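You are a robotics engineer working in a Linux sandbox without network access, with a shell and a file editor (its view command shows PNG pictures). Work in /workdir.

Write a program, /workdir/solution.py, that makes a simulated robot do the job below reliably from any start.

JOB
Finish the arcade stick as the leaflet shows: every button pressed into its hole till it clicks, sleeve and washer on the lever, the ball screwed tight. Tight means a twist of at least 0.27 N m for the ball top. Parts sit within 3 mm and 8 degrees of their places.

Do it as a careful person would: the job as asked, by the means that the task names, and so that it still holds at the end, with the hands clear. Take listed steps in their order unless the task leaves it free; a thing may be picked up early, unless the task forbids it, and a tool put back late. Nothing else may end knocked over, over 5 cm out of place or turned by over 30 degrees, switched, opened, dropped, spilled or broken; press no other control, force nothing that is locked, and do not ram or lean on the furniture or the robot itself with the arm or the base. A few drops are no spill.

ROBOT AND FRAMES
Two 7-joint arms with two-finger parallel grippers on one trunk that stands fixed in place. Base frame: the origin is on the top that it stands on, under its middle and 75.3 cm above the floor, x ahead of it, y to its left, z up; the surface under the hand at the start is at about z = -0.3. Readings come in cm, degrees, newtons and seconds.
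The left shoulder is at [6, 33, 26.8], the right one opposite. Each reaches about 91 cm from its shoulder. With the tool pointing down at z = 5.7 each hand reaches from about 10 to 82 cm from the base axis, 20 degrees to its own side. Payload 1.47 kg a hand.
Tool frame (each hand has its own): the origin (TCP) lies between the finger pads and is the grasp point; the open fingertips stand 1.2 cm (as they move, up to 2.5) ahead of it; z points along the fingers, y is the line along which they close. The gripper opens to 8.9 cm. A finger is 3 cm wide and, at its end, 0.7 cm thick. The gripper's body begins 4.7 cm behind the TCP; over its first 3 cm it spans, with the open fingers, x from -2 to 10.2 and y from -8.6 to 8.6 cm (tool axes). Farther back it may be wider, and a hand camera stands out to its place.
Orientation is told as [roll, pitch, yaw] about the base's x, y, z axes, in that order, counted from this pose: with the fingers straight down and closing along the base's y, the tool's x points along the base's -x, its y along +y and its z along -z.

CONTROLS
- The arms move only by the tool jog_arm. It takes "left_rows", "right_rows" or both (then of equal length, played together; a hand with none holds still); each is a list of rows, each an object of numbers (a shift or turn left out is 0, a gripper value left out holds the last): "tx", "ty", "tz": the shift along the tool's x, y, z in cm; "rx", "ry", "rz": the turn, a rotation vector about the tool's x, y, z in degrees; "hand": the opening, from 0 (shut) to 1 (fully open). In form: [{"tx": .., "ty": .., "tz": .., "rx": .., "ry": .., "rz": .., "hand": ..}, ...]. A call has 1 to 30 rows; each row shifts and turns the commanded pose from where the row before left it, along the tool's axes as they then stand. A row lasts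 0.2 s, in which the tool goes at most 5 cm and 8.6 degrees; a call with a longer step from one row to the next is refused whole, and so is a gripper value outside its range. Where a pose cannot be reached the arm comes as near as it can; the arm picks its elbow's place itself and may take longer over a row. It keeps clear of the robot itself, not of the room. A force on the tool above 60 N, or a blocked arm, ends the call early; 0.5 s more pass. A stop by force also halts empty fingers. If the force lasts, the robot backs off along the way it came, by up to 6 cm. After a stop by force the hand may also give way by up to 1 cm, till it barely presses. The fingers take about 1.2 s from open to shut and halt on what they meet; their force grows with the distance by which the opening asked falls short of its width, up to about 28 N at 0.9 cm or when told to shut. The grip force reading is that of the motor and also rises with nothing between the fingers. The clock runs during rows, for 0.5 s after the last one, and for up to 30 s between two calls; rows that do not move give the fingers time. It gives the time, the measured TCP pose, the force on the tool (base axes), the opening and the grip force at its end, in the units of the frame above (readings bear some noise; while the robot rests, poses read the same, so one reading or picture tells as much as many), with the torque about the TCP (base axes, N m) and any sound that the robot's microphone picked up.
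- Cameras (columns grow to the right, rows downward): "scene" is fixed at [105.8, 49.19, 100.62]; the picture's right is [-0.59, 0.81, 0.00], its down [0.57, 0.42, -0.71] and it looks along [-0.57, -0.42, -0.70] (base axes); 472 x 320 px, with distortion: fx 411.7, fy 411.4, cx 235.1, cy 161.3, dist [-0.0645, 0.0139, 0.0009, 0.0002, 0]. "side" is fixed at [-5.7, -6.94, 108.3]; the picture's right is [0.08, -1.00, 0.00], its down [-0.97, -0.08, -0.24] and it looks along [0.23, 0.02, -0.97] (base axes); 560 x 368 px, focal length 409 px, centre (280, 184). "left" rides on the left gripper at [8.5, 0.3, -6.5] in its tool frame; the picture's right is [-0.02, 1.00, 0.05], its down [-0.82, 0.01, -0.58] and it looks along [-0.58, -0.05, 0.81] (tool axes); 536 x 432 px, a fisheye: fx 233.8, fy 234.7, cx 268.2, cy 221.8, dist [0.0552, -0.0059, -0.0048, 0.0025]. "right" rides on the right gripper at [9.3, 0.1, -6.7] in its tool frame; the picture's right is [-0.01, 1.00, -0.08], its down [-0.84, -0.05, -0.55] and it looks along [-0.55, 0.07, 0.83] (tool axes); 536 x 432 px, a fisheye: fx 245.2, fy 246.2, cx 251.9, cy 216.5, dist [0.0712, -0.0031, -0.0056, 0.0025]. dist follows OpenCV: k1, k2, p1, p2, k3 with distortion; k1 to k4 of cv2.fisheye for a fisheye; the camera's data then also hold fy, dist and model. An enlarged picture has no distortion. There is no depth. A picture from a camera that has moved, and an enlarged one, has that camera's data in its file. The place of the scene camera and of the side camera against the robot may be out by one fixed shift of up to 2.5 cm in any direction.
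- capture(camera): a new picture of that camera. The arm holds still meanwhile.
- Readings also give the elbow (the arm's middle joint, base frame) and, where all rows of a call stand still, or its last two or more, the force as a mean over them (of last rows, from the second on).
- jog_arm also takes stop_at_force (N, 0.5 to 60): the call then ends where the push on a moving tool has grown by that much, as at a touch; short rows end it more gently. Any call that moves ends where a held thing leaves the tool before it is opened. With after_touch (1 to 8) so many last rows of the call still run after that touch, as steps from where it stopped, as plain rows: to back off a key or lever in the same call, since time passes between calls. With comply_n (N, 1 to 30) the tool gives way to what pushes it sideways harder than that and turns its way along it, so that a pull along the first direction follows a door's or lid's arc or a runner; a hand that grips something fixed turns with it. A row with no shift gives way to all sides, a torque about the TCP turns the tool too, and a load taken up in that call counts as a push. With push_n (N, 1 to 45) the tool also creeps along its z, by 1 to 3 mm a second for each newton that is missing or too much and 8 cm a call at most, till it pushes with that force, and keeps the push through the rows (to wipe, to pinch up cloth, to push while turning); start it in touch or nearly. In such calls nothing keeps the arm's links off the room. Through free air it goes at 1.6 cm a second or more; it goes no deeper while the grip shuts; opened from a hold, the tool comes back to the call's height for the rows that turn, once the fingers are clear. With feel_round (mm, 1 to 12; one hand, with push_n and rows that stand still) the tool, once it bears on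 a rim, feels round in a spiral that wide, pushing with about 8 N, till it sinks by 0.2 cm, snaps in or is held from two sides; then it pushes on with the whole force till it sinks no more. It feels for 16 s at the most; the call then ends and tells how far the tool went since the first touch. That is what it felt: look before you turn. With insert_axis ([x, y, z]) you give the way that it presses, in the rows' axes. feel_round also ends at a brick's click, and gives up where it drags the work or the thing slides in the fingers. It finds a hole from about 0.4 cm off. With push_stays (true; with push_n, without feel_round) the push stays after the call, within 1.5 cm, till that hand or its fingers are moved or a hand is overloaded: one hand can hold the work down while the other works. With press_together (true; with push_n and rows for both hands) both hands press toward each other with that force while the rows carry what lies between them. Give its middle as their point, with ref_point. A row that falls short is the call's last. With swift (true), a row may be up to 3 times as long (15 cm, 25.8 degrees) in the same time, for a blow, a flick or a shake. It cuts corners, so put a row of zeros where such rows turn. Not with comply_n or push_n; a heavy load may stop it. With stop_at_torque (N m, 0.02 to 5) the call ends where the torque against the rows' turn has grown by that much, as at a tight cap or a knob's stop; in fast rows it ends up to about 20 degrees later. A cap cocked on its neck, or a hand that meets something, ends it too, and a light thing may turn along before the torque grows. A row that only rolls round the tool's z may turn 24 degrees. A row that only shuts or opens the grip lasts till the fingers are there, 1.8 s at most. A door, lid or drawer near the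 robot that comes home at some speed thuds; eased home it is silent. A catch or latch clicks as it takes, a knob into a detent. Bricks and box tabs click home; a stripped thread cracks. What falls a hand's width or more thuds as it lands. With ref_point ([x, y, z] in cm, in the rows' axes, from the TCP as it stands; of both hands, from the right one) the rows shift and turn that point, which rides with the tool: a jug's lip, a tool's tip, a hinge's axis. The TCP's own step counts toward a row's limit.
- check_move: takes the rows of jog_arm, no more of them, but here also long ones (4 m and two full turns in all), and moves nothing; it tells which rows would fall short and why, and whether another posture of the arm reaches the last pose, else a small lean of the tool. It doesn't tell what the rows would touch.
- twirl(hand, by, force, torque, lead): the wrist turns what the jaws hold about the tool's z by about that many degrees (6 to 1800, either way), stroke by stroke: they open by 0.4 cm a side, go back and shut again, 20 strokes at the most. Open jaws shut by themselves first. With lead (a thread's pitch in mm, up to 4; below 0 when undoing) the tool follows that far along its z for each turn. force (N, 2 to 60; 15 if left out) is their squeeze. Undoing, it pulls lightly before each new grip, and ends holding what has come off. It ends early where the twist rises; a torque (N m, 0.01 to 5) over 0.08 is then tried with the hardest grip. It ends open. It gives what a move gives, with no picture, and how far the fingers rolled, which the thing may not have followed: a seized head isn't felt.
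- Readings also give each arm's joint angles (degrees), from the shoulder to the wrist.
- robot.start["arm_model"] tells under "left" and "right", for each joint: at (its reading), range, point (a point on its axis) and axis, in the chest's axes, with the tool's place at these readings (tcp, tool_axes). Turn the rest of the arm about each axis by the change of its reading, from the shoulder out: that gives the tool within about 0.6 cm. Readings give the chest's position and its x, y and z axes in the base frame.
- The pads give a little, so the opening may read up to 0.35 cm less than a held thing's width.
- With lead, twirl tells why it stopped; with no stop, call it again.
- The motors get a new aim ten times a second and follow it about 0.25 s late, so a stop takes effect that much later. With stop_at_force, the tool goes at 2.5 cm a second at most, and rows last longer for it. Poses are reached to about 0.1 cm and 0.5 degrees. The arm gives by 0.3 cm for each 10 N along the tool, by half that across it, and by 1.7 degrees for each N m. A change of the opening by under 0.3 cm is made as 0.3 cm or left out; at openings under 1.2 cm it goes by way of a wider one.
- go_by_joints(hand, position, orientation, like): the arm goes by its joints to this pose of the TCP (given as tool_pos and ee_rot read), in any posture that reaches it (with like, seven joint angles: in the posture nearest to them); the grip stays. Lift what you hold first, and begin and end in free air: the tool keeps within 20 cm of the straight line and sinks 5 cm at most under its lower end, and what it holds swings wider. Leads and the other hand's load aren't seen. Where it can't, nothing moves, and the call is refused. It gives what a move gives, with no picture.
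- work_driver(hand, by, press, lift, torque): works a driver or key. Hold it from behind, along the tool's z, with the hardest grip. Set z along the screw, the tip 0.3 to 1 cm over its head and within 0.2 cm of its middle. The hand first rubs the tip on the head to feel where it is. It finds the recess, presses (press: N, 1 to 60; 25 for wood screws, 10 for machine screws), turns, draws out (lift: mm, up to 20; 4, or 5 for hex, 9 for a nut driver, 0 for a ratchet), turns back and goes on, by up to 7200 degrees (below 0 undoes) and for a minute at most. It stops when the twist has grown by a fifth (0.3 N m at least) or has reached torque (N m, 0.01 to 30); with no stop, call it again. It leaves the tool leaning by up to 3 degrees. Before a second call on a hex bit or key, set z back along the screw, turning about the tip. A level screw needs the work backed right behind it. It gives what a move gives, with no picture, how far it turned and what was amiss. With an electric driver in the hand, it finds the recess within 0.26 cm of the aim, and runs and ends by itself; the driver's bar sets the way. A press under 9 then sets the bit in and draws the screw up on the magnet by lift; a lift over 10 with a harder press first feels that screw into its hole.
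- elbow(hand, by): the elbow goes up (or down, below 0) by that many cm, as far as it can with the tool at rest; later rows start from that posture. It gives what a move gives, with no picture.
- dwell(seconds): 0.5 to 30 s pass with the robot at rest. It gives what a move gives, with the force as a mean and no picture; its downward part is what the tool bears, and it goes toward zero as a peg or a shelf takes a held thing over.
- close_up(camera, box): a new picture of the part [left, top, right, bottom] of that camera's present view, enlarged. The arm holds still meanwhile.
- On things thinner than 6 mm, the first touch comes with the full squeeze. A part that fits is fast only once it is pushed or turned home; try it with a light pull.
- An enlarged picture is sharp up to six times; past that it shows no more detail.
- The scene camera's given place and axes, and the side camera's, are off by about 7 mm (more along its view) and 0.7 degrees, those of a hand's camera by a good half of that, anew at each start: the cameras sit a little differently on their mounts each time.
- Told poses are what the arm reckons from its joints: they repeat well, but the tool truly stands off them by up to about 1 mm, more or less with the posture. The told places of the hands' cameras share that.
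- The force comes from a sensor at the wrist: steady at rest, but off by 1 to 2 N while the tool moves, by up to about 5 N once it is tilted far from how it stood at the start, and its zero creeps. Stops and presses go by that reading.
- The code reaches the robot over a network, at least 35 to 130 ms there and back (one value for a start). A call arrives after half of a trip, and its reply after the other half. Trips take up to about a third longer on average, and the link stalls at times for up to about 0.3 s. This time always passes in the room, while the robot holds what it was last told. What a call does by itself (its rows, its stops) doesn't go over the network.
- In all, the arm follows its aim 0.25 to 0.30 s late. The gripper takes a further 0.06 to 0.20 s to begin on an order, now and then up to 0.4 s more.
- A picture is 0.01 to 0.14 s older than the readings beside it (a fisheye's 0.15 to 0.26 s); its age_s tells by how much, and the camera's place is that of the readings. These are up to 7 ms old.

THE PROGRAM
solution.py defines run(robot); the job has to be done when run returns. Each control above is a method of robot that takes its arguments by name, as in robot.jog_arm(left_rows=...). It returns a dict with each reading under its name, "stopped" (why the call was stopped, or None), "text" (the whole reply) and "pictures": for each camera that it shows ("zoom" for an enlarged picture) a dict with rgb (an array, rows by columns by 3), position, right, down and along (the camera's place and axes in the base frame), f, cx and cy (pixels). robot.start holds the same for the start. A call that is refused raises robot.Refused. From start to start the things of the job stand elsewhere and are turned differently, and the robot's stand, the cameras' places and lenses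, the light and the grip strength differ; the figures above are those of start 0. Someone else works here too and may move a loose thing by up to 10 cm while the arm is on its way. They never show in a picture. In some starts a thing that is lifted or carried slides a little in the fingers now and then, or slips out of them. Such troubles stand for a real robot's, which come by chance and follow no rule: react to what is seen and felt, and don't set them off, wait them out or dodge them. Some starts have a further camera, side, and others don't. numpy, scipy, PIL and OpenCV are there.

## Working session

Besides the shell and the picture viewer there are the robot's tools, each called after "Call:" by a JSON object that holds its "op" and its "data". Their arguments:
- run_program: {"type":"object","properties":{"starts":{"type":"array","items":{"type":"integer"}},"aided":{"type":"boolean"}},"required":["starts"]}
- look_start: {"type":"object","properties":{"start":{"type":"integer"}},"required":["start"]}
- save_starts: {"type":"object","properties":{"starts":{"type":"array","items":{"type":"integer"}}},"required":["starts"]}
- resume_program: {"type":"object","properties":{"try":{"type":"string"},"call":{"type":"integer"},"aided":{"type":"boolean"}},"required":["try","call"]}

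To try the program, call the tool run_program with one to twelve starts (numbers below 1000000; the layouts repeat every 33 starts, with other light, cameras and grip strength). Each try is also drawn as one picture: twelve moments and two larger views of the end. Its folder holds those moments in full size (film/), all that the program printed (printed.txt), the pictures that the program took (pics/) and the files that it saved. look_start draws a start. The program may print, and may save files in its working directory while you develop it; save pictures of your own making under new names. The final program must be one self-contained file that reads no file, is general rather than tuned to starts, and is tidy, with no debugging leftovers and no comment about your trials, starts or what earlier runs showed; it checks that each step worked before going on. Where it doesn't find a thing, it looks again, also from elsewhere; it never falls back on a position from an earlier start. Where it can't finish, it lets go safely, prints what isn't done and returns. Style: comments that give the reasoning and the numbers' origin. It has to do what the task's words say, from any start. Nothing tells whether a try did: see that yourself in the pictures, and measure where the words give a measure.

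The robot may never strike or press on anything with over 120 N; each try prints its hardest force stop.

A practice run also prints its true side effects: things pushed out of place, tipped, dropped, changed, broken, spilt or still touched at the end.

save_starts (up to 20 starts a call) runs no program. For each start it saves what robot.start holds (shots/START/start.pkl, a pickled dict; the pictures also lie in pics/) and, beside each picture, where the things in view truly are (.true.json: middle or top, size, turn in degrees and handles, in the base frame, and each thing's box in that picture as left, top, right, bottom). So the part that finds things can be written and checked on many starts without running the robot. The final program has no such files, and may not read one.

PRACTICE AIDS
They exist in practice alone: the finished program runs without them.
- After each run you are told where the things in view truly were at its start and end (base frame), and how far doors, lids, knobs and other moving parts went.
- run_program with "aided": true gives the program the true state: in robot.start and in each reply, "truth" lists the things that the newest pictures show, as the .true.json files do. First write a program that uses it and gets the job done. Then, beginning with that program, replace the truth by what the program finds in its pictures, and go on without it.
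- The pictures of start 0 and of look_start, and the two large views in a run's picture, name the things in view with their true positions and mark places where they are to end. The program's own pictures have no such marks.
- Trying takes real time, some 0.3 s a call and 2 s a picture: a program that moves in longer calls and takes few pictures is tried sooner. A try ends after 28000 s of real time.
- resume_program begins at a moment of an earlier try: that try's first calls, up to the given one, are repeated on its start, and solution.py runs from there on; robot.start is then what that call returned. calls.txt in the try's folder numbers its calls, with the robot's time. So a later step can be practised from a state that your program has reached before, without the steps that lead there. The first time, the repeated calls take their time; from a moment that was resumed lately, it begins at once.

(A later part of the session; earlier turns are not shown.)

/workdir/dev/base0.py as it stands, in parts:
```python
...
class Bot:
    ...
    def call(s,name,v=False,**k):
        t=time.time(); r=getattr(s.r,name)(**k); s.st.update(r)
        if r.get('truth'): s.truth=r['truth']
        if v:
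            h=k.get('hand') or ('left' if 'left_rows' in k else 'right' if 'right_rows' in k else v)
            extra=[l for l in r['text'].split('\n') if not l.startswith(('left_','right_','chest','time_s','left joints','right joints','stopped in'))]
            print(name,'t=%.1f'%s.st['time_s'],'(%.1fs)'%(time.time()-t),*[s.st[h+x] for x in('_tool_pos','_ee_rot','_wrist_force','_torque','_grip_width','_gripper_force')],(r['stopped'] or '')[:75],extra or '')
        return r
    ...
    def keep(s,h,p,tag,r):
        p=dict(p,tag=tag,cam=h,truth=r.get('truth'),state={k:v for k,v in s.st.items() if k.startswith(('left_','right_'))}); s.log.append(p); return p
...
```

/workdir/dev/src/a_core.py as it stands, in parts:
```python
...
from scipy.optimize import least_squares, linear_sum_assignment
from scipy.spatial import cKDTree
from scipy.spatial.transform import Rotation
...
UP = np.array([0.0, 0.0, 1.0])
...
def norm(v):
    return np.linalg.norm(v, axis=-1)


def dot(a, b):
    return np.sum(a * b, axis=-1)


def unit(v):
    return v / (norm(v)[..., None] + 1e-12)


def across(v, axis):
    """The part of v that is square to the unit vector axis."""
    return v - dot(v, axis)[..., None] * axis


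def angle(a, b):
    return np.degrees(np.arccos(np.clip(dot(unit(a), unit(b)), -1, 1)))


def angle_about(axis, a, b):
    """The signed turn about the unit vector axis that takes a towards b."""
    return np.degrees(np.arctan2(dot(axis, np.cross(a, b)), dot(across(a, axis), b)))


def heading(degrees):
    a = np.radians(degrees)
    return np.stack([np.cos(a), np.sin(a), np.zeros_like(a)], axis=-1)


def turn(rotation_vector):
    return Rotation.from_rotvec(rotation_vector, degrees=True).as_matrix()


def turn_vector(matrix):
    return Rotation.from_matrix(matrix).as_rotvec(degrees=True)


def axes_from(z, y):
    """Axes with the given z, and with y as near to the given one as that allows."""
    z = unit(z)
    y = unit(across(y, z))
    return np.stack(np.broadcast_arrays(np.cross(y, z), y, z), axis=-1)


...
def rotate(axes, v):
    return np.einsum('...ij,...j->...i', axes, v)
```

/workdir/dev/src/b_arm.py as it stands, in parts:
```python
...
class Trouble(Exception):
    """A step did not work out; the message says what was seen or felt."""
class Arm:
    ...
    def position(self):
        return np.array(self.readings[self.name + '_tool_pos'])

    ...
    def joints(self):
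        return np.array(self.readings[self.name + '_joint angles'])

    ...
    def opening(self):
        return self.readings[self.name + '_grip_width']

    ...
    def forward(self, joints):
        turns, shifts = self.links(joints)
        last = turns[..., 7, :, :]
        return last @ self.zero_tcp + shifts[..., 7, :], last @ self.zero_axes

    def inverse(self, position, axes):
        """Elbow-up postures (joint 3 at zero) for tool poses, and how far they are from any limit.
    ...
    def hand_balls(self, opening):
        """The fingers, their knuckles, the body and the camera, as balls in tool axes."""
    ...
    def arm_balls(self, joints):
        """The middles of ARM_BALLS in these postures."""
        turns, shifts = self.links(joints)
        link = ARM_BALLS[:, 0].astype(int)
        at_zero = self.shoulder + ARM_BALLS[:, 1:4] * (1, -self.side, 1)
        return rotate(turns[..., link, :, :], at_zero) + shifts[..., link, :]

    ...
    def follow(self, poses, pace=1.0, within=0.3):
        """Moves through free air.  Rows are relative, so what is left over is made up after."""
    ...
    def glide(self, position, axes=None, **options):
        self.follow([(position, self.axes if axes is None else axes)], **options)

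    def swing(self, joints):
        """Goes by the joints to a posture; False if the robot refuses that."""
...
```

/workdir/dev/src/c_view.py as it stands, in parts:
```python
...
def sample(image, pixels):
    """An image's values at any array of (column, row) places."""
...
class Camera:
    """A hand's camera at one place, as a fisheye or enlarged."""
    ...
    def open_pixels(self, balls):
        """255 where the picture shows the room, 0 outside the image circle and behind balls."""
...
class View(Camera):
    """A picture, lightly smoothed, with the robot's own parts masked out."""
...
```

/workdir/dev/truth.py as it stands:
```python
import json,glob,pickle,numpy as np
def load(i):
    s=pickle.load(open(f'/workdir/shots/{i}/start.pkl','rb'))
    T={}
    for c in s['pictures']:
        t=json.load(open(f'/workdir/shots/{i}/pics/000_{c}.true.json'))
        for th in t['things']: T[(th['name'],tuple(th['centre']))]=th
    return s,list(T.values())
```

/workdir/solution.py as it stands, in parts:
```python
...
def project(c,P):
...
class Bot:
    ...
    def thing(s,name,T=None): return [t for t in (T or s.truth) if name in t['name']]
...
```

View /workdir/dev/m.png

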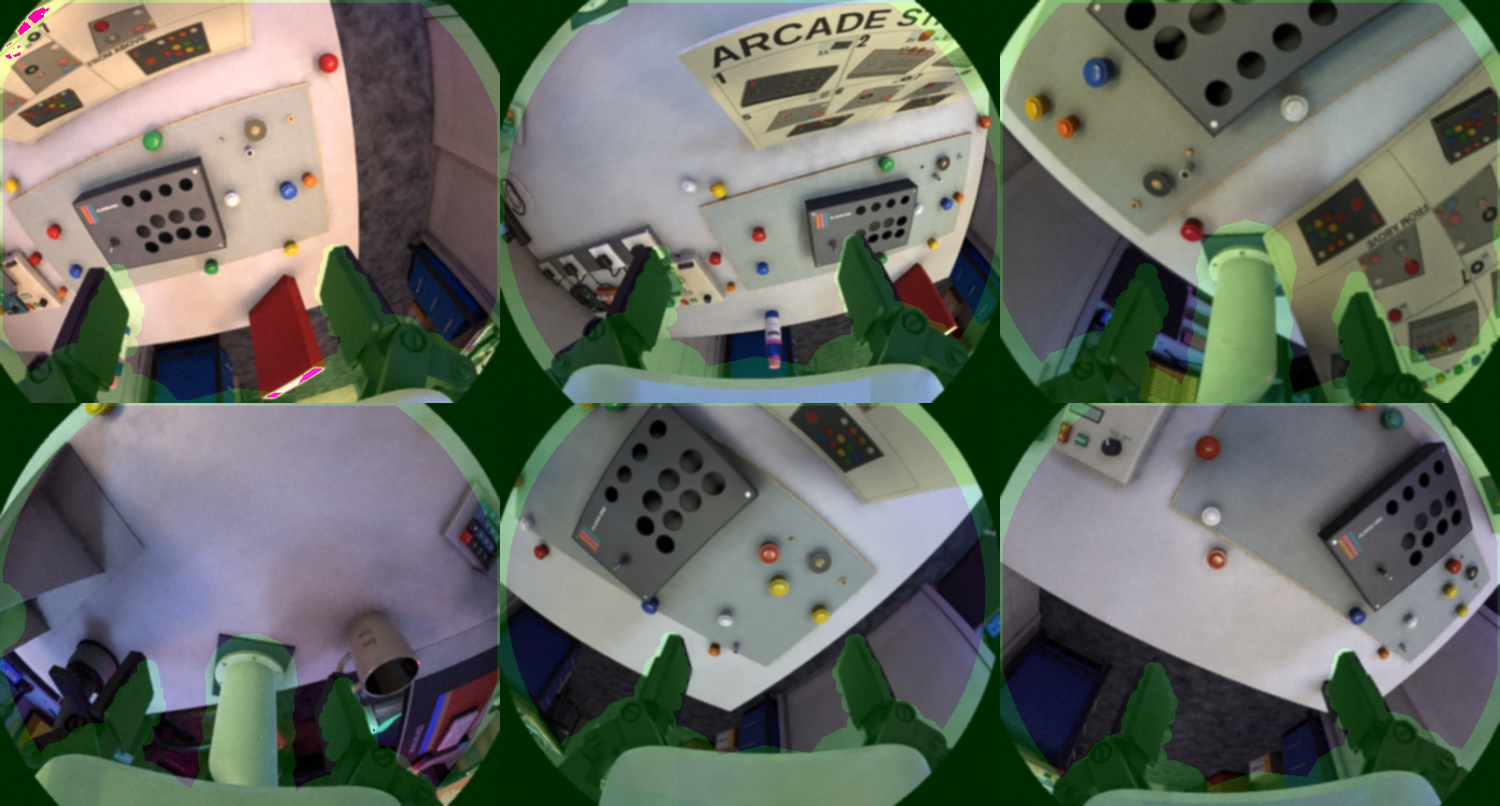

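```bash
cd /workdir/dev && cat > src/g_room.py <<'E'
# ------------------------------------------------------------------------------------ free space

HEADROOM = 29  # the leaflet, 27 high, is the tallest thing on the bench


class Box:
    def __init__(self, middle, axes, half):
        self.middle, self.axes, self.half = np.array(middle), axes, np.array(half)

    def distance(self, points):
        over = np.abs((points - self.middle) @ self.axes) - self.half
        return norm(np.maximum(over, 0)) + np.minimum(over.max(axis=-1), 0)


class Drum:
    def __init__(self, middle, axis, radius, height):
        self.middle, self.axis, self.half = np.array(middle), axis, np.array([radius, height / 2])

    def distance(self, points):
        offset = points - self.middle
        along = offset @ self.axis
        out = np.sqrt(np.maximum(np.einsum('...i,...i', offset, offset) - along * along, 0))
        a, b = out - self.half[0], np.abs(along) - self.half[1]
        return np.hypot(np.maximum(a, 0), np.maximum(b, 0)) + np.minimum(np.maximum(a, b), 0)


class Room:
    """What stands in the arms' way, and ways round it."""

    def __init__(self, arms):
        self.arms = arms
        self.table = HEADROOM  # till the bench has been seen, everything under this is out of bounds
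        # The robot's own stand: a pole between the arms and a plate under each.
        self.fixtures = [Drum((-3, 0, 50), UP, 3.5, 100)]
        self.fixtures += [Box(arm.shoulder * (1, 1, 0) - UP, np.eye(3), (7.5, 7.5, 1)) for arm in arms]
        self.things = []   # whatever has solids(): the mat, the case, the leaflet and the parts
        self.clutter = None  # points on everything else
        self.random = np.random.default_rng(0)

    def distance(self, points, skip=()):
        """How far the points are from the nearest thing; exact up to 10 cm."""
        nearest = points[..., 2] - self.table
        low, high = points.reshape(-1, 3).min(axis=0), points.reshape(-1, 3).max(axis=0)
        solids = [s for thing in self.things if thing not in skip for s in thing.solids()]
        for solid in self.fixtures + solids:
            if norm(solid.middle - np.clip(solid.middle, low, high)) < norm(solid.half) + 10:
                nearest = np.minimum(nearest, solid.distance(points))
        if self.clutter is not None and self.clutter not in skip:
            nearest = np.minimum(nearest, self.clutter.query(points, distance_upper_bound=10)[0])
        return nearest

    def gaps(self, arm, joints, hand, skip=()):
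        """For each posture: the gap of each ball of the hand, and the least gap of the arm."""
        position, axes = arm.forward(joints)
        links = arm.arm_balls(joints)
        middles = np.concatenate([position[:, None] + rotate(axes[:, None], hand[:, :3]), links], 1)
        radii, count = np.append(hand[:, 3], ARM_BALLS[:, 4]), len(hand)
        gaps = np.full(middles.shape[:2], 10.0)
        for some in (slice(count), slice(count + COLUMN, None)):
            gaps[:, some] = self.distance(middles[:, some], skip) - radii[some]
        # The robot stops short of itself, so 1.5 cm more is kept from its own parts.
        link = np.append(np.full(count, 7), ARM_BALLS[:, 0])
        others = [(link >= 3, ball[:3], ball[3]) for other in self.arms if other is not arm
                  for ball in other.balls() if ball[3] > 1.35]
        own = [(link >= max(ball[0] + 3, 5), links[:, i, None], ball[4])
               for i, ball in enumerate(ARM_BALLS) if ball[0] <= 4]
        for some, middle, radius in others + own:
            apart = norm(middles[:, some] - middle) - radii[some] - radius - 1.5
            gaps[:, some] = np.minimum(gaps[:, some], apart)
        # The robot picks the elbow's place itself, so the arm's links are given 1 cm of doubt.
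        return gaps[:, :count], gaps[:, count:].min(axis=1) - 1

    def gap(self, arm, joints, opening=None):
        """The least gap of the arm, the hand and its load in each posture."""
        hand = np.vstack([arm.hand_balls(arm.opening if opening is None else opening), arm.load])
        of_hand, of_arm = self.gaps(arm, joints, hand)
        return np.minimum(of_hand.min(axis=1), of_arm)

    def waypoints(self, arm, start, goal):
        """Postures to go by: over both ends and between them, and some scattered round those."""
        position, axes = arm.forward(np.linspace(start, goal, 5))
        rises = np.array([3, 7, 13, 21, 31])[:, None, None] * UP
        position = (position + rises).reshape(-1, 3)
        axes = np.tile(axes, (len(rises), 1, 1))
        level = axes_from(-UP, axes[..., 1])
        scatter = self.random.normal(0, (8, 8, 2), (2,) + position.shape)
        joints, slack = arm.inverse(np.vstack([position, *(position + scatter)]),
                                    np.vstack([axes, axes, level]))
        joints = joints[slack > 8]
        return joints[self.gap(arm, joints) > 1] if len(joints) else joints

    def route(self, arm, goal):
        """The postures to pass, each straight in the joints from the last, or None."""
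        start = arm.joints
        ends = np.array([start, goal])
        end_places, end_gaps = arm.forward(ends)[0], self.gap(arm, ends)

        def free(a, b):
            joints = np.linspace(a, b, int(np.max(np.abs(b - a) / (2, 2, 3, 2, 4, 4, 7))) + 2)
            # 2 cm is kept from everything, except that the ends may lie in tighter spots.
            away = norm(arm.forward(joints)[0][:, None] - end_places)
            wanted = np.minimum((end_gaps - 0.2 + 0.15 * away).min(axis=1), 2)
            return np.all(self.gap(arm, joints) >= wanted)

        if free(start, goal):
            return [goal]
        nodes = np.vstack([ends, self.waypoints(arm, start, goal)])
        cost = np.abs((nodes[:, None] - nodes) * (1, 1, 1, 1, 1, 1, 0.5)).max(axis=2) + 15
        if len(arm.load):  # what is carried low has no far way to fall
            height = arm.forward(nodes)[0][:, 2] - self.table
            cost *= np.maximum(height[:, None] + height, 1)
        cost[0, 1] = cost[1, 0] = 0
        checked = set()
        while True:  # take the cheapest path, strike out its first blocked leg, and try again
            towards = dijkstra(cost, indices=1, return_predecessors=True)[1]
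            if towards[0] < 0:
                return None
            path = [0]
            while path[-1] != 1:
                a, b = path[-1], towards[path[-1]]
                if (a, b) not in checked and not free(nodes[a], nodes[b]):
                    cost[a, b] = cost[b, a] = 0
                    break
                checked.add((a, b))
                path.append(b)
            else:
                return list(nodes[path[1:]])

    def travel(self, arm, goal):
        """Takes the arm to a posture: by its joints when empty, along rows with a load."""
        route = self.route(arm, goal) or self.route(arm, goal)
        if route is None:
            raise Trouble(f'no free way for the {arm.name} arm')
        poses, start = [], arm.joints
        for posture in route:
            far = np.abs(posture - start).max() > 12
            if poses or len(arm.load) or not (far and arm.swing(posture)):
                position, axes = arm.forward(np.linspace(start, posture, 50))
                length = norm(np.diff(position, axis=0)).max() / ROW_SHIFT
                twist = norm(turn_vector(axes[:-1].transpose(0, 2, 1) @ axes[1:])).max() / ROW_TURN
                steps = np.linspace(start, posture, int(50 * max(length, twist)) + 2)[1:]
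                poses += zip(*arm.forward(steps))
            start = posture
        arm.follow(poses or [arm.forward(goal)])

    def park(self, arm):
        """Folds an arm up, high and to its own side, out of the other's way and view."""
        out = heading(65.0 * arm.side)
        position = arm.shoulder * (1, 1, 0) + 30 * out + (HEADROOM + 13) * UP
        if norm(arm.position - position) > 2:
            joints = arm.inverse(position, axes_from(-UP, np.cross(out, UP)))[0]
            self.travel(arm, joints)

    def make_way(self, arm):
        for other in self.arms:
            if other is not arm:
                self.park(other)
E
sed -i 's/^from scipy.spatial import cKDTree/from scipy.sparse.csgraph import dijkstra\nfrom scipy.spatial import cKDTree/' src/a_core.py
cat > hooks.py <<'E'


# ---- dev hooks
import pickle as _pk, time as _tm, traceback as _tb
_run = run
_LOG = open('log.txt', 'w')
def _log(*a):
    print('[%d]' % len(_Rec.calls), *[np.round(x, 2).tolist() if isinstance(x, (np.ndarray, float, np.floating)) else x for x in a], file=_LOG, flush=True)
class _Rec:
    calls = []; truth = {}
    def __init__(s, robot):
        s._r = robot; s.start = robot.start; s.Refused = robot.Refused; s._f = open('rec.pkl', 'wb')
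        _pk.dump({k: v for k, v in robot.start.items() if k != 'pictures'}, s._f); _Rec.truth = robot.start.get('truth')
    def __getattr__(s, name):
        def call(**k):
            t = _tm.time(); where = [f.name for f in _tb.extract_stack()[-9:-1]]
            try: r = getattr(s._r, name)(**k)
            except s.Refused as e:
                _Rec.calls.append(name); _pk.dump((name, k, str(e), 0, where), s._f); _log('REFUSED', name, str(e)[:150]); raise
            _Rec.calls.append(name)
            d = dict(r); d['pictures'] = {c: dict(p, rgb=cv2.imencode('.png', p['rgb'], [cv2.IMWRITE_PNG_COMPRESSION, 1])[1]) for c, p in r.get('pictures', {}).items()}
            _pk.dump((name, k, d, _tm.time() - t, where), s._f); s._f.flush()
            if r.get('truth'): _Rec.truth = r['truth']
            extra = [l for l in r['text'].split('\n') if any(w in l for w in ('heard', 'out of reach', 'left the', 'slid'))]
            if extra or (r.get('stopped') and 'as was asked' not in r['stopped']): _log('  <', name, r.get('time_s'), r.get('stopped'), extra)
            return r
        return call
def run(robot):
    t = _tm.time(); c = _tm.process_time()
    try: _run(_Rec(robot))
    except Exception: _log(_tb.format_exc()); print('CRASH', _tb.format_exc()[-300:])
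    _log('real', _tm.time() - t, 'cpu', _tm.process_time() - c)
E
cat > build.py <<'E'
import sys,glob,re
def source(final=False,extra=None):
    s='\n\n'.join(open(f).read() for f in sorted(glob.glob('/workdir/dev/src/*.py')))
    if extra: s+='\n\n'+open(extra).read()
    if final: s=''.join(l for l in s.splitlines(True) if not l.rstrip().endswith('#dev'))
    return s
if __name__=='__main__':
    final='final' in sys.argv; extra=[a for a in sys.argv[1:] if a.endswith('.py')]
    s=source(final,extra[0] if extra else None)
    if not final: s+=open('/workdir/dev/hooks.py').read()
    compile(s,'solution.py','exec'); open('/workdir/solution.py','w').write(s); print(s.count('\n'),'lines')
E
cat > exp_survey.py <<'E'
class Job:
    def __init__(self, robot):
        self.robot = robot
        readings = dict(robot.start)
        self.arms = [Arm(robot, name, readings) for name in ('left', 'right')]
        self.room = Room(self.arms)

    def picture(self, arm, points=None):
        balls = np.vstack([each.balls() for each in self.arms])
        if points is None:
            return self.robot.capture(camera=arm.name)
        camera = Camera(arm)
        pixels = camera.project(points)
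        low, high = np.clip([pixels.min(axis=0), pixels.max(axis=0)], 0, camera.size)
        if min(high - low) < 8:
            return None
        return self.robot.close_up(camera=arm.name, box=[int(v) for v in (*low, *high)])

    def stand(self, arm, eye, target, wide, shift=None):
        out = across(eye - arm.shoulder, UP)
        for reach in (0, 5, 10, 15, 20, 25):
            place = eye + unit(out) * (np.clip(norm(out), 22 + reach, 76 - reach) - norm(out))
            axes = axes_from(target - place, heading(wide + np.array([0, 15, -15, 30, -30.]))) @ turn([0, 12, 0])
            position = place - axes @ arm.eye
            joints, slack = arm.inverse(position, axes)
            ok = (slack > 8) & (self.room.gap(arm, joints) > 2)
            if shift is not None:
                j2, s2 = arm.inverse(position + shift, axes)
                ok &= (s2 > 8) & (self.room.gap(arm, j2) > 2) & (np.abs(j2 - joints).max(axis=1) < 45)
            if ok.any():
                self.room.make_way(arm)
                self.room.travel(arm, joints[ok][0])
                return True
        _log('no station', eye)

def run(robot):
    job = Job(robot)
    for arm in job.arms:
        arm.glide(arm.position * (1, 1, 0) + 40 * UP)
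    for arm in sorted(job.arms, key=lambda a: -a.side * a.position[1]):
        job.room.park(arm)
    arm = job.arms[0]
    for eye in ((45, 0, 56),):
        job.stand(arm, np.array(eye), np.array(eye) * (1, 1, 0), -90.)
        job.picture(arm)
    case = np.array([t for t in robot.start['truth'] if 'case' in t['name']][0]['centre'])
    out = unit(across(case, UP)); side = np.cross(UP, out); wide = angle_about(UP, heading(0), side)
    ring = heading(np.arange(18., 360, 36))
    middle = case * (1, 1, 0)
    eyes = middle + 17 * ring[:, :1] * out + 28 * ring[:, 1:2] * side + 47 * UP
    cells = [middle + a * out + b * side for a in (-20, 0, 20) for b in (-33, -11, 11, 33)]
    square = np.array([a * out + b * side + c * UP for a in (-11, 11) for b in (-12, 12) for c in (0, 3)])
    for k, eye in enumerate(eyes):
        arm = job.arms[k // 5]
        shift = 8 * heading(wide + 45. + 90 * (k % 2))
        job.room.make_way(arm)
        target = middle + 0.4 * dot(eye - middle, side) * side + 0.3 * dot(eye - middle, out) * out
        if not job.stand(arm, eye - shift / 2, target, wide + 180 * ((k % 5) not in (1, 2)), shift): continue
        job.picture(arm)
        job.picture(arm, case + 14.5 * heading(np.arange(0., 360, 45)))
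        arm.glide(arm.position + shift)
        job.picture(arm)
        camera = Camera(arm); mask = camera.open_pixels(arm.balls())
        for cell in cells:
            if angle(camera.eye - cell, UP) < 41 and sample(mask, camera.project(cell)) > 0:
                job.picture(arm, cell + square)
    job.room.park(arm)
E
python3 build.py exp_survey.py
```

```text
657 lines
```

Call:
{"op": "run_program", "data": {"starts": [38,41], "aided": true}}

```text
start 38: the program ran to its end; ended at 3 s after 4 calls; force stops 0; side effects: none; picture: runs/011_start38/film.png
truly, at the start (base frame, cm): arcade stick case middle [60.2, 14.8, 4.5], turned 100.0 degrees; shaft sleeve middle [49.7, 32.7, 1.9], turned 32.0 degrees; dust washer middle [46.4, 33.8, 2.0], turned -65.0 degrees; large red pushbutton middle [69.5, -19.2, 1.2], turned 63.0 degrees; large yellow pushbutton middle [50.5, -15.1, 1.3], turned -71.0 degrees; large green pushbutton middle [46.5, 17.9, 2.1], turned 14.0 degrees; large blue pushbutton middle [72.9, -7.7, 2.1], turned -1.0 degrees; large blue pushbutton middle [57.2, 39.4, 2.1], turned 96.0 degrees; large red pushbutton middle [61.7, -8.0, 2.1], turned 17.0 degrees; large yellow pushbutton middle [70.6, 40.8, 2.1], turned -147.0 degrees; large green pushbutton middle [73.4, 24.2, 2.1], turned 61.0 degrees; small white pushbutton middle [57.7, 29.5, 2.1], turned -97.0 degrees; small orange pushbutton middle [81.1, -17.0, 1.2], turned -78.0 degrees; small orange pushbutton middle [55.5, 43.2, 2.1], turned 26.0 degrees; small white pushbutton middle [49.1, -20.6, 1.3], turned 155.0 degrees; ball top middle [35.9, 45.6, 1.5], turned -41.0 degrees
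truly, at the end (base frame, cm): arcade stick case middle [60.2, 14.8, 4.5], turned 100.0 degrees; shaft sleeve middle [49.7, 32.7, 1.9], turned 32.0 degrees; dust washer middle [46.4, 33.8, 2.0], turned -65.0 degrees; large red pushbutton middle [69.5, -19.2, 1.2], turned 63.0 degrees; large yellow pushbutton middle [50.5, -15.1, 1.3], turned -71.0 degrees; large green pushbutton middle [46.5, 17.9, 2.1], turned 14.0 degrees; large blue pushbutton middle [72.9, -7.7, 2.1], turned -1.0 degrees; large blue pushbutton middle [57.2, 39.4, 2.1], turned 96.0 degrees; large red pushbutton middle [61.7, -8.0, 2.1], turned 17.0 degrees; large yellow pushbutton middle [70.6, 40.8, 2.1], turned -147.0 degrees; large green pushbutton middle [73.4, 24.2, 2.1], turned 61.0 degrees; small white pushbutton middle [57.7, 29.5, 2.1], turned -97.0 degrees; small orange pushbutton middle [81.1, -17.0, 1.2], turned -78.0 degrees; small orange pushbutton middle [55.5, 43.2, 2.1], turned 26.0 degrees; small white pushbutton middle [49.1, -20.6, 1.3], turned 155.0 degrees; ball top middle [35.9, 45.6, 1.5], turned -41.0 degrees
CRASH  in run
    job.room.park(arm)
    ~~~~~~~~~~~~~^^^^^
  File "solution.py", line 551, in park
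    self.travel(arm, joints)
    ~~~~~~~~~~~^^^^^^^^^^^^^
  File "solution.py", line 532, in travel
    raise Trouble(f'no free way for the {arm.name} arm')
<run_path>.Trouble: no free way for the left arm

start 41: the program ran to its end; ended at 3 s after 4 calls; force stops 0; side effects: none; picture: runs/011_start41/film.png
truly, at the start (base frame, cm): arcade stick case middle [42.2, -24.6, 4.3], turned 59.0 degrees; shaft sleeve middle [67.0, -22.7, 0.5], turned 22.0 degrees; dust washer middle [47.0, 0.0, 1.6], turned 80.0 degrees; large red pushbutton middle [32.7, -61.2, 0.9], turned 136.0 degrees; large yellow pushbutton middle [46.3, -49.6, 1.7], turned -140.0 degrees; large green pushbutton middle [15.2, -38.8, 0.7], turned 149.0 degrees; large blue pushbutton middle [59.8, -10.2, 1.7], turned 34.0 degrees; large blue pushbutton middle [29.4, -50.4, 1.7], turned -116.0 degrees; large red pushbutton middle [48.5, -5.8, 1.7], turned -178.0 degrees; large yellow pushbutton middle [73.3, -11.6, 0.7], turned 26.0 degrees; large green pushbutton middle [15.1, -49.6, 1.1], turned 169.0 degrees; small white pushbutton middle [55.4, -14.3, 1.7], turned 20.0 degrees; small orange pushbutton middle [31.0, -35.4, 1.7], turned -168.0 degrees; small orange pushbutton middle [46.1, 13.3, 0.6], turned -117.0 degrees; small white pushbutton middle [53.3, -30.1, 1.7], turned 150.0 degrees; ball top middle [60.9, -27.0, 2.0], turned 36.0 degrees
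truly, at the end (base frame, cm): arcade stick case middle [42.2, -24.6, 4.3], turned 59.0 degrees; shaft sleeve middle [67.0, -22.7, 0.5], turned 22.0 degrees; dust washer middle [47.0, 0.0, 1.6], turned 80.0 degrees; large red pushbutton middle [32.7, -61.2, 0.9], turned 136.0 degrees; large yellow pushbutton middle [46.3, -49.6, 1.7], turned -140.0 degrees; large green pushbutton middle [15.2, -38.8, 0.7], turned 149.0 degrees; large blue pushbutton middle [59.8, -10.2, 1.7], turned 34.0 degrees; large blue pushbutton middle [29.4, -50.4, 1.7], turned -116.0 degrees; large red pushbutton middle [48.5, -5.8, 1.7], turned -178.0 degrees; large yellow pushbutton middle [73.3, -11.6, 0.7], turned 26.0 degrees; large green pushbutton middle [15.1, -49.6, 1.1], turned 169.0 degrees; small white pushbutton middle [55.4, -14.3, 1.7], turned 20.0 degrees; small orange pushbutton middle [31.0, -35.4, 1.7], turned -168.0 degrees; small orange pushbutton middle [46.1, 13.3, 0.6], turned -117.0 degrees; small white pushbutton middle [53.3, -30.1, 1.7], turned 150.0 degrees; ball top middle [60.9, -27.0, 2.0], turned 36.0 degrees
CRASH in run
    job.room.park(arm)
    ~~~~~~~~~~~~~^^^^^
  File "solution.py", line 551, in park
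    self.travel(arm, joints)
    ~~~~~~~~~~~^^^^^^^^^^^^^
  File "solution.py", line 532, in travel
    raise Trouble(f'no free way for the {arm.name} arm')
<run_path>.Trouble: no free way for the right arm
```

```bash
cd /workdir; tail -n 20 runs/011*/log.txt; ls -la runs/011*/rec.pkl; tail -n 2 runs/011*/calls.txt
```

```text
==> runs/011_start38/log.txt <==
[4] Traceback (most recent call last):
  File "solution.py", line 655, in run
    try: _run(_Rec(robot))
         ~~~~^^^^^^^^^^^^^
  File "solution.py", line 599, in run
    job.room.park(arm)
    ~~~~~~~~~~~~~^^^^^
  File "solution.py", line 551, in park
    self.travel(arm, joints)
    ~~~~~~~~~~~^^^^^^^^^^^^^
  File "solution.py", line 532, in travel
    raise Trouble(f'no free way for the {arm.name} arm')
<run_path>.Trouble: no free way for the left arm

[4] real 3.67 cpu 0.1

==> runs/011_start41/log.txt <==
[4] Traceback (most recent call last):
  File "solution.py", line 655, in run
    try: _run(_Rec(robot))
         ~~~~^^^^^^^^^^^^^
  File "solution.py", line 599, in run
    job.room.park(arm)
    ~~~~~~~~~~~~~^^^^^
  File "solution.py", line 551, in park
    self.travel(arm, joints)
    ~~~~~~~~~~~^^^^^^^^^^^^^
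  File "solution.py", line 532, in travel
    raise Trouble(f'no free way for the {arm.name} arm')
<run_path>.Trouble: no free way for the right arm

[4] real 3.72 cpu 0.1
-rw-r--r-- 1 agent agent 657449 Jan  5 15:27 runs/011_start38/rec.pkl
-rw-r--r-- 1 agent agent 673197 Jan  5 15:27 runs/011_start41/rec.pkl
==> runs/011_start38/calls.txt <==
3 1.5 s jog_arm
4 3.1 s jog_arm

==> runs/011_start41/calls.txt <==
3 1.7 s jog_arm
4 3.1 s jog_arm
```

```bash
cd /workdir/dev && cat > lib.py <<'E'
import sys,time,pickle,glob,os; sys.path.insert(0,'/workdir/dev')
import build,linecache
from truth import load; from mont import mont
def module(extra=None):
    src=build.source(extra=extra); fn='/tmp/sol_%d.py'%os.getpid(); linecache.cache[fn]=(len(src),None,src.splitlines(True),fn); return compile(src,fn,'exec')
exec(module(os.environ.get('EXTRA')))
np.set_printoptions(precision=2,suppress=True,linewidth=170)
VERB=[True]
def _log(*a):
    if VERB[0]: print(*[np.round(x,2).tolist() if isinstance(x,(np.ndarray,float,np.floating)) else x for x in a])
class Mock:
    class Refused(Exception): pass
    def __init__(s,i):
        s.start,T=load(i); s.start['truth']=T; s.st=dict(s.start); s.A={n:Arm(s,n,s.st) for n in('left','right')}; s.n=[]
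    def capture(s,camera): return s.start
    def close_up(s,camera,box): s.n.append('z'); return None
    def put(s,n,q):
        p,R=s.A[n].forward(q); s.st[n+'_tool_pos']=p; s.st[n+'_ee_rot']=Rotation.from_matrix(R@FINGERS_DOWN).as_euler('xyz',degrees=True); s.st[n+'_joint angles']=q
        return dict(s.st,stopped=None,text='')
    def go_by_joints(s,hand,position,orientation,like): s.n.append('g'); return s.put(hand,np.array(like))
    def jog_arm(s,**k):
        n='left' if 'left_rows' in k else 'right'; a=s.A[n]; p,R=a.position,a.axes; s.n.append('j')
        for w in k[n+'_rows']:
            p=p+R@[w.get(x,0) for x in('tx','ty','tz')]; R=R@turn([w.get(x,0) for x in('rx','ry','rz')])
            if 'hand' in w: s.st[n+'_grip_width']=w['hand']*8.9
        return s.put(n,a.inverse(p,R)[0])
def records(d):
    f=open(d+'/rec.pkl','rb'); start=pickle.load(f); L=[]
    try:
        while True: L.append(pickle.load(f))
    except (EOFError,pickle.UnpicklingError): pass
    return start,L
def decode(r): return dict(r,pictures={c:dict(p,rgb=cv2.imdecode(p['rgb'],1)) for c,p in r['pictures'].items()})
def rundir(n): return sorted(glob.glob(f'/workdir/runs/*_start{n}'))[-1] if not os.path.isdir(str(n)) else n
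def recorded(d,keep=lambda i:True):
    start,L=records(rundir(d)); st=dict(start)
    class R:
        def capture(s,camera): return decode([l for l in L if l[0]=='capture' and l[1]['camera']==camera][0][2])
    R.start=start; A={n:Arm(R(),n,st) for n in('left','right')}; V=[]
    for i,(name,k,r,dt,where) in enumerate(L):
        if isinstance(r,str): continue
        if name in('capture','close_up'):
            if i<2 or not keep(i+1): continue
            v=View(A[k['camera']],list(decode(r)['pictures'].values())[0],np.vstack([a.balls() for a in A.values()])); v.call=i+1; v.truth=r.get('truth'); v.where=where; v.tool=v.arm.position,v.arm.axes,v.arm.opening; V.append(v)
        else: st.update(r)
    return start,list(A.values()),V
def bgr(v,gain=1): return np.clip(v.image[...,::-1]/16.*gain,0,255).astype('u1').copy()
def dots(im,uv,col=(0,255,0),r=1,k=1):
    for u in uv.reshape(-1,2):
        if np.abs(u).max()<5000: cv2.circle(im,(int(((u[0]+.5)*k-.5)*16),int(((u[1]+.5)*k-.5)*16)),int(r*16),col,-1,cv2.LINE_AA,4)
    return im
E
python3 - <<'E'
import re
p='/workdir/dev/src/g_room.py'; s=open(p).read()
s=s.replace("""        self.table = HEADROOM  # till the bench has been seen, everything under this is out of bounds
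""","""        self.table = 0.0
""")
s=s.replace("""        self.clutter = None  # points on everything else
""","""        self.clutter = None  # points on everything else, once the bench has been seen
""")
s=s.replace("""        # The robot stops short of itself,""","""        if self.clutter is None:
            gaps[:, :count] = np.minimum(gaps, middles[..., 2] - radii - HEADROOM)[:, :count]
        # The robot stops short of itself,""")
open(p,'w').write(s)
E
EXTRA=exp_survey.py python3 - <<'E'
from lib import *
for i in range(33):
    m=Mock(i); t=time.time()
    try: run(m)
    except Trouble as e: print(e)
    print(i,''.join(m.n).replace('z',''),m.n.count('z'),round(time.time()-t,1))
E
```

```text
0 jjgjgjgjgjjgjjgjjgjjgjjgjgjjgjjgjjgjjgjjgj 73 0.4
1 jjgjgjgjgjjgjjgjjgjjgjjgjgjjgjjgjjgjjgjjgj 80 0.5
no station [56.34, 25.59, 47.0]
no station [56.72, -24.75, 47.0]
2 jjgjgjgjgjjgjjgjjgjjgjgjjgjjgjjgjjgj 69 0.6
no station [63.34, 32.4, 47.0]
no station [58.79, -19.03, 47.0]
3 jjgjgjgjgjjgjjgjjgjjgjgjjgjjgjjgjjgj 66 0.5
no station [61.84, 18.55, 47.0]
4 jjgjgjgjgjjgjjgjjgjjgjgjjgjjgjjgjjgjjgj 74 0.5
no station [66.57, 42.6, 47.0]
no station [56.94, 39.92, 47.0]
5 jjgjgjgjgjjgjjgjjgjgjjgjjgjjgjjgjjgj 66 0.6
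no station [56.51, 21.21, 47.0]
6 jjgjgjgjgjjgjjgjjgjjgjgjjgjjgjjgjjgjjgj 77 0.5
7 jjgjgjgjgjjgjjgjjgjjgjjgjgjjgjjgjjgjjgjjgj 85 0.5
8 jjgjgjgjgjjgjjgjjgjjgjjgjgjjgjjgjjgjjgjjgj 85 0.5
no station [57.55, 34.75, 47.0]
no station [55.47, -16.84, 47.0]
9 jjgjgjgjgjjgjjgjjgjjgjgjjgjjgjjgjjgj 67 0.5
10 jjgjgjgjgjjgjjgjjgjjgjjgjgjjgjjgjjgjjgjjgj 78 0.5
no station [62.01, 31.6, 47.0]
no station [56.94, -19.78, 47.0]
11 jjgjgjgjgjjgjjgjjgjjgjgjjgjjgjjgjjgj 66 0.5
no station [62.62, 36.35, 47.0]
12 jjgjgjgjgjjgjjgjjgjjgjgjjgjjgjjgjjgjjgj 73 0.5
13 jjgjgjgjgjjgjjgjjgjjgjjgjgjjgjjgjjgjjgjjgj 78 0.6
14 jjgjgjgjgjjgjjgjjgjjgjjgjgjjgjjgjjgjjgjjgj 80 0.5
no station [66.1, 33.05, 47.0]
no station [56.21, 31.63, 47.0]
15 jjgjgjgjgjjgjjgjjgjgjjgjjgjjgjjgjjgj 66 0.6
no station [55.64, 2.01, 47.0]
16 jjgjgjgjgjjgjjgjjgjjgjgjjggjjgjjgjjgjjgj 70 0.6
no station [59.12, 22.23, 47.0]
17 jjgjgjgjgjjgjjgjjgjjgjgjjgjjgjjgjjgjjgj 69 0.5
no station [65.55, 35.72, 47.0]
18 jjgjgjgjgjjgjjgjjgjjgjgjjgjjgjjgjjgjjgj 75 0.5
no station [62.61, 27.97, 47.0]
19 jjgjgjgjgjjgjjgjjgjjgjgjjgjjgjjgjjgjjgj 74 0.5
no station [58.93, 28.49, 47.0]
20 jjgjgjgjgjjgjjgjjgjjgjgjjgjjgjjgjjgjjgj 73 0.6
no station [62.74, 31.35, 47.0]
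no station [57.42, -20.01, 47.0]
21 jjgjgjgjgjjgjjgjjgjjgjgjjgjjgjjgjjgj 64 0.5
no station [65.17, 38.77, 47.0]
22 jjgjgjgjgjjgjjgjjgjjgjgjjgjjgjjgjjgjjgj 77 0.6
no station [61.82, 35.0, 47.0]
23 jjgjgjgjgjjgjjgjjgjjgjgjjgjjgjjgjjgjjgj 73 0.5
no station [53.37, -14.44, 47.0]
24 jjgjgjgjgjjgjjgjjgjjgjjgjgjjgjjgjjgjjgj 75 0.5
no station [59.03, 36.21, 47.0]
25 jjgjgjgjgjjgjjgjjgjjgjgjjgjjgjjgjjgjjgj 71 0.5
26 jjgjgjgjgjjgjjgjjgjjgjjgjgjjgjjgjjgjjgjjgj 81 0.5
no station [55.93, 38.89, 47.0]
27 jjgjgjgjgjjgjjgjjgjjgjgjjgjjgjjgjjgjjgj 72 0.5
28 jjgjgjgjgjjgjjgjjgjjgjjgjgjjgjjgjjgjjgjjgj 83 0.6
no station [62.98, 24.85, 47.0]
29 jjgjgjgjgjjgjjgjjgjjgjgjjgjjgjjgjjgjjgj 72 0.5
no station [59.17, 44.07, 47.0]
30 jjgjgjgjgjjgjjgjjgjjgjgjjgjjgjjgjjgjjgj 77 0.5
no station [52.06, 53.72, 47.0]
31 jjgjgjgjgjjgjjgjjgjjgjgjjgjjgjjgjjgjjgj 71 0.6
no station [54.29, 44.5, 47.0]
32 jjgjgjgjgjjgjjgjjgjjgjgjjgjjgjjgjjgjjgj 76 0.6
```

```bash
cd /workdir/dev && sed -i 's/np.array(\[0, 15, -15, 30, -30.\])/np.array([0, 15, -15, 30, -30., 45, -45, 60, -60])/; s/UP) < 41/UP) < 39/' exp_survey.py && EXTRA=exp_survey.py python3 - <<'E'
from lib import *
for i in range(33):
    m=Mock(i); run(m); print(m.n.count('z'),end=' ')
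E
python3 build.py exp_survey.py
```

```text
70 79 81 81 80 83 81 82 82 80 75 80 80 75 78 81 77 74 83 81 79 78 84 79 79 77 79 79 81 79 82 78 81 659 lines
```

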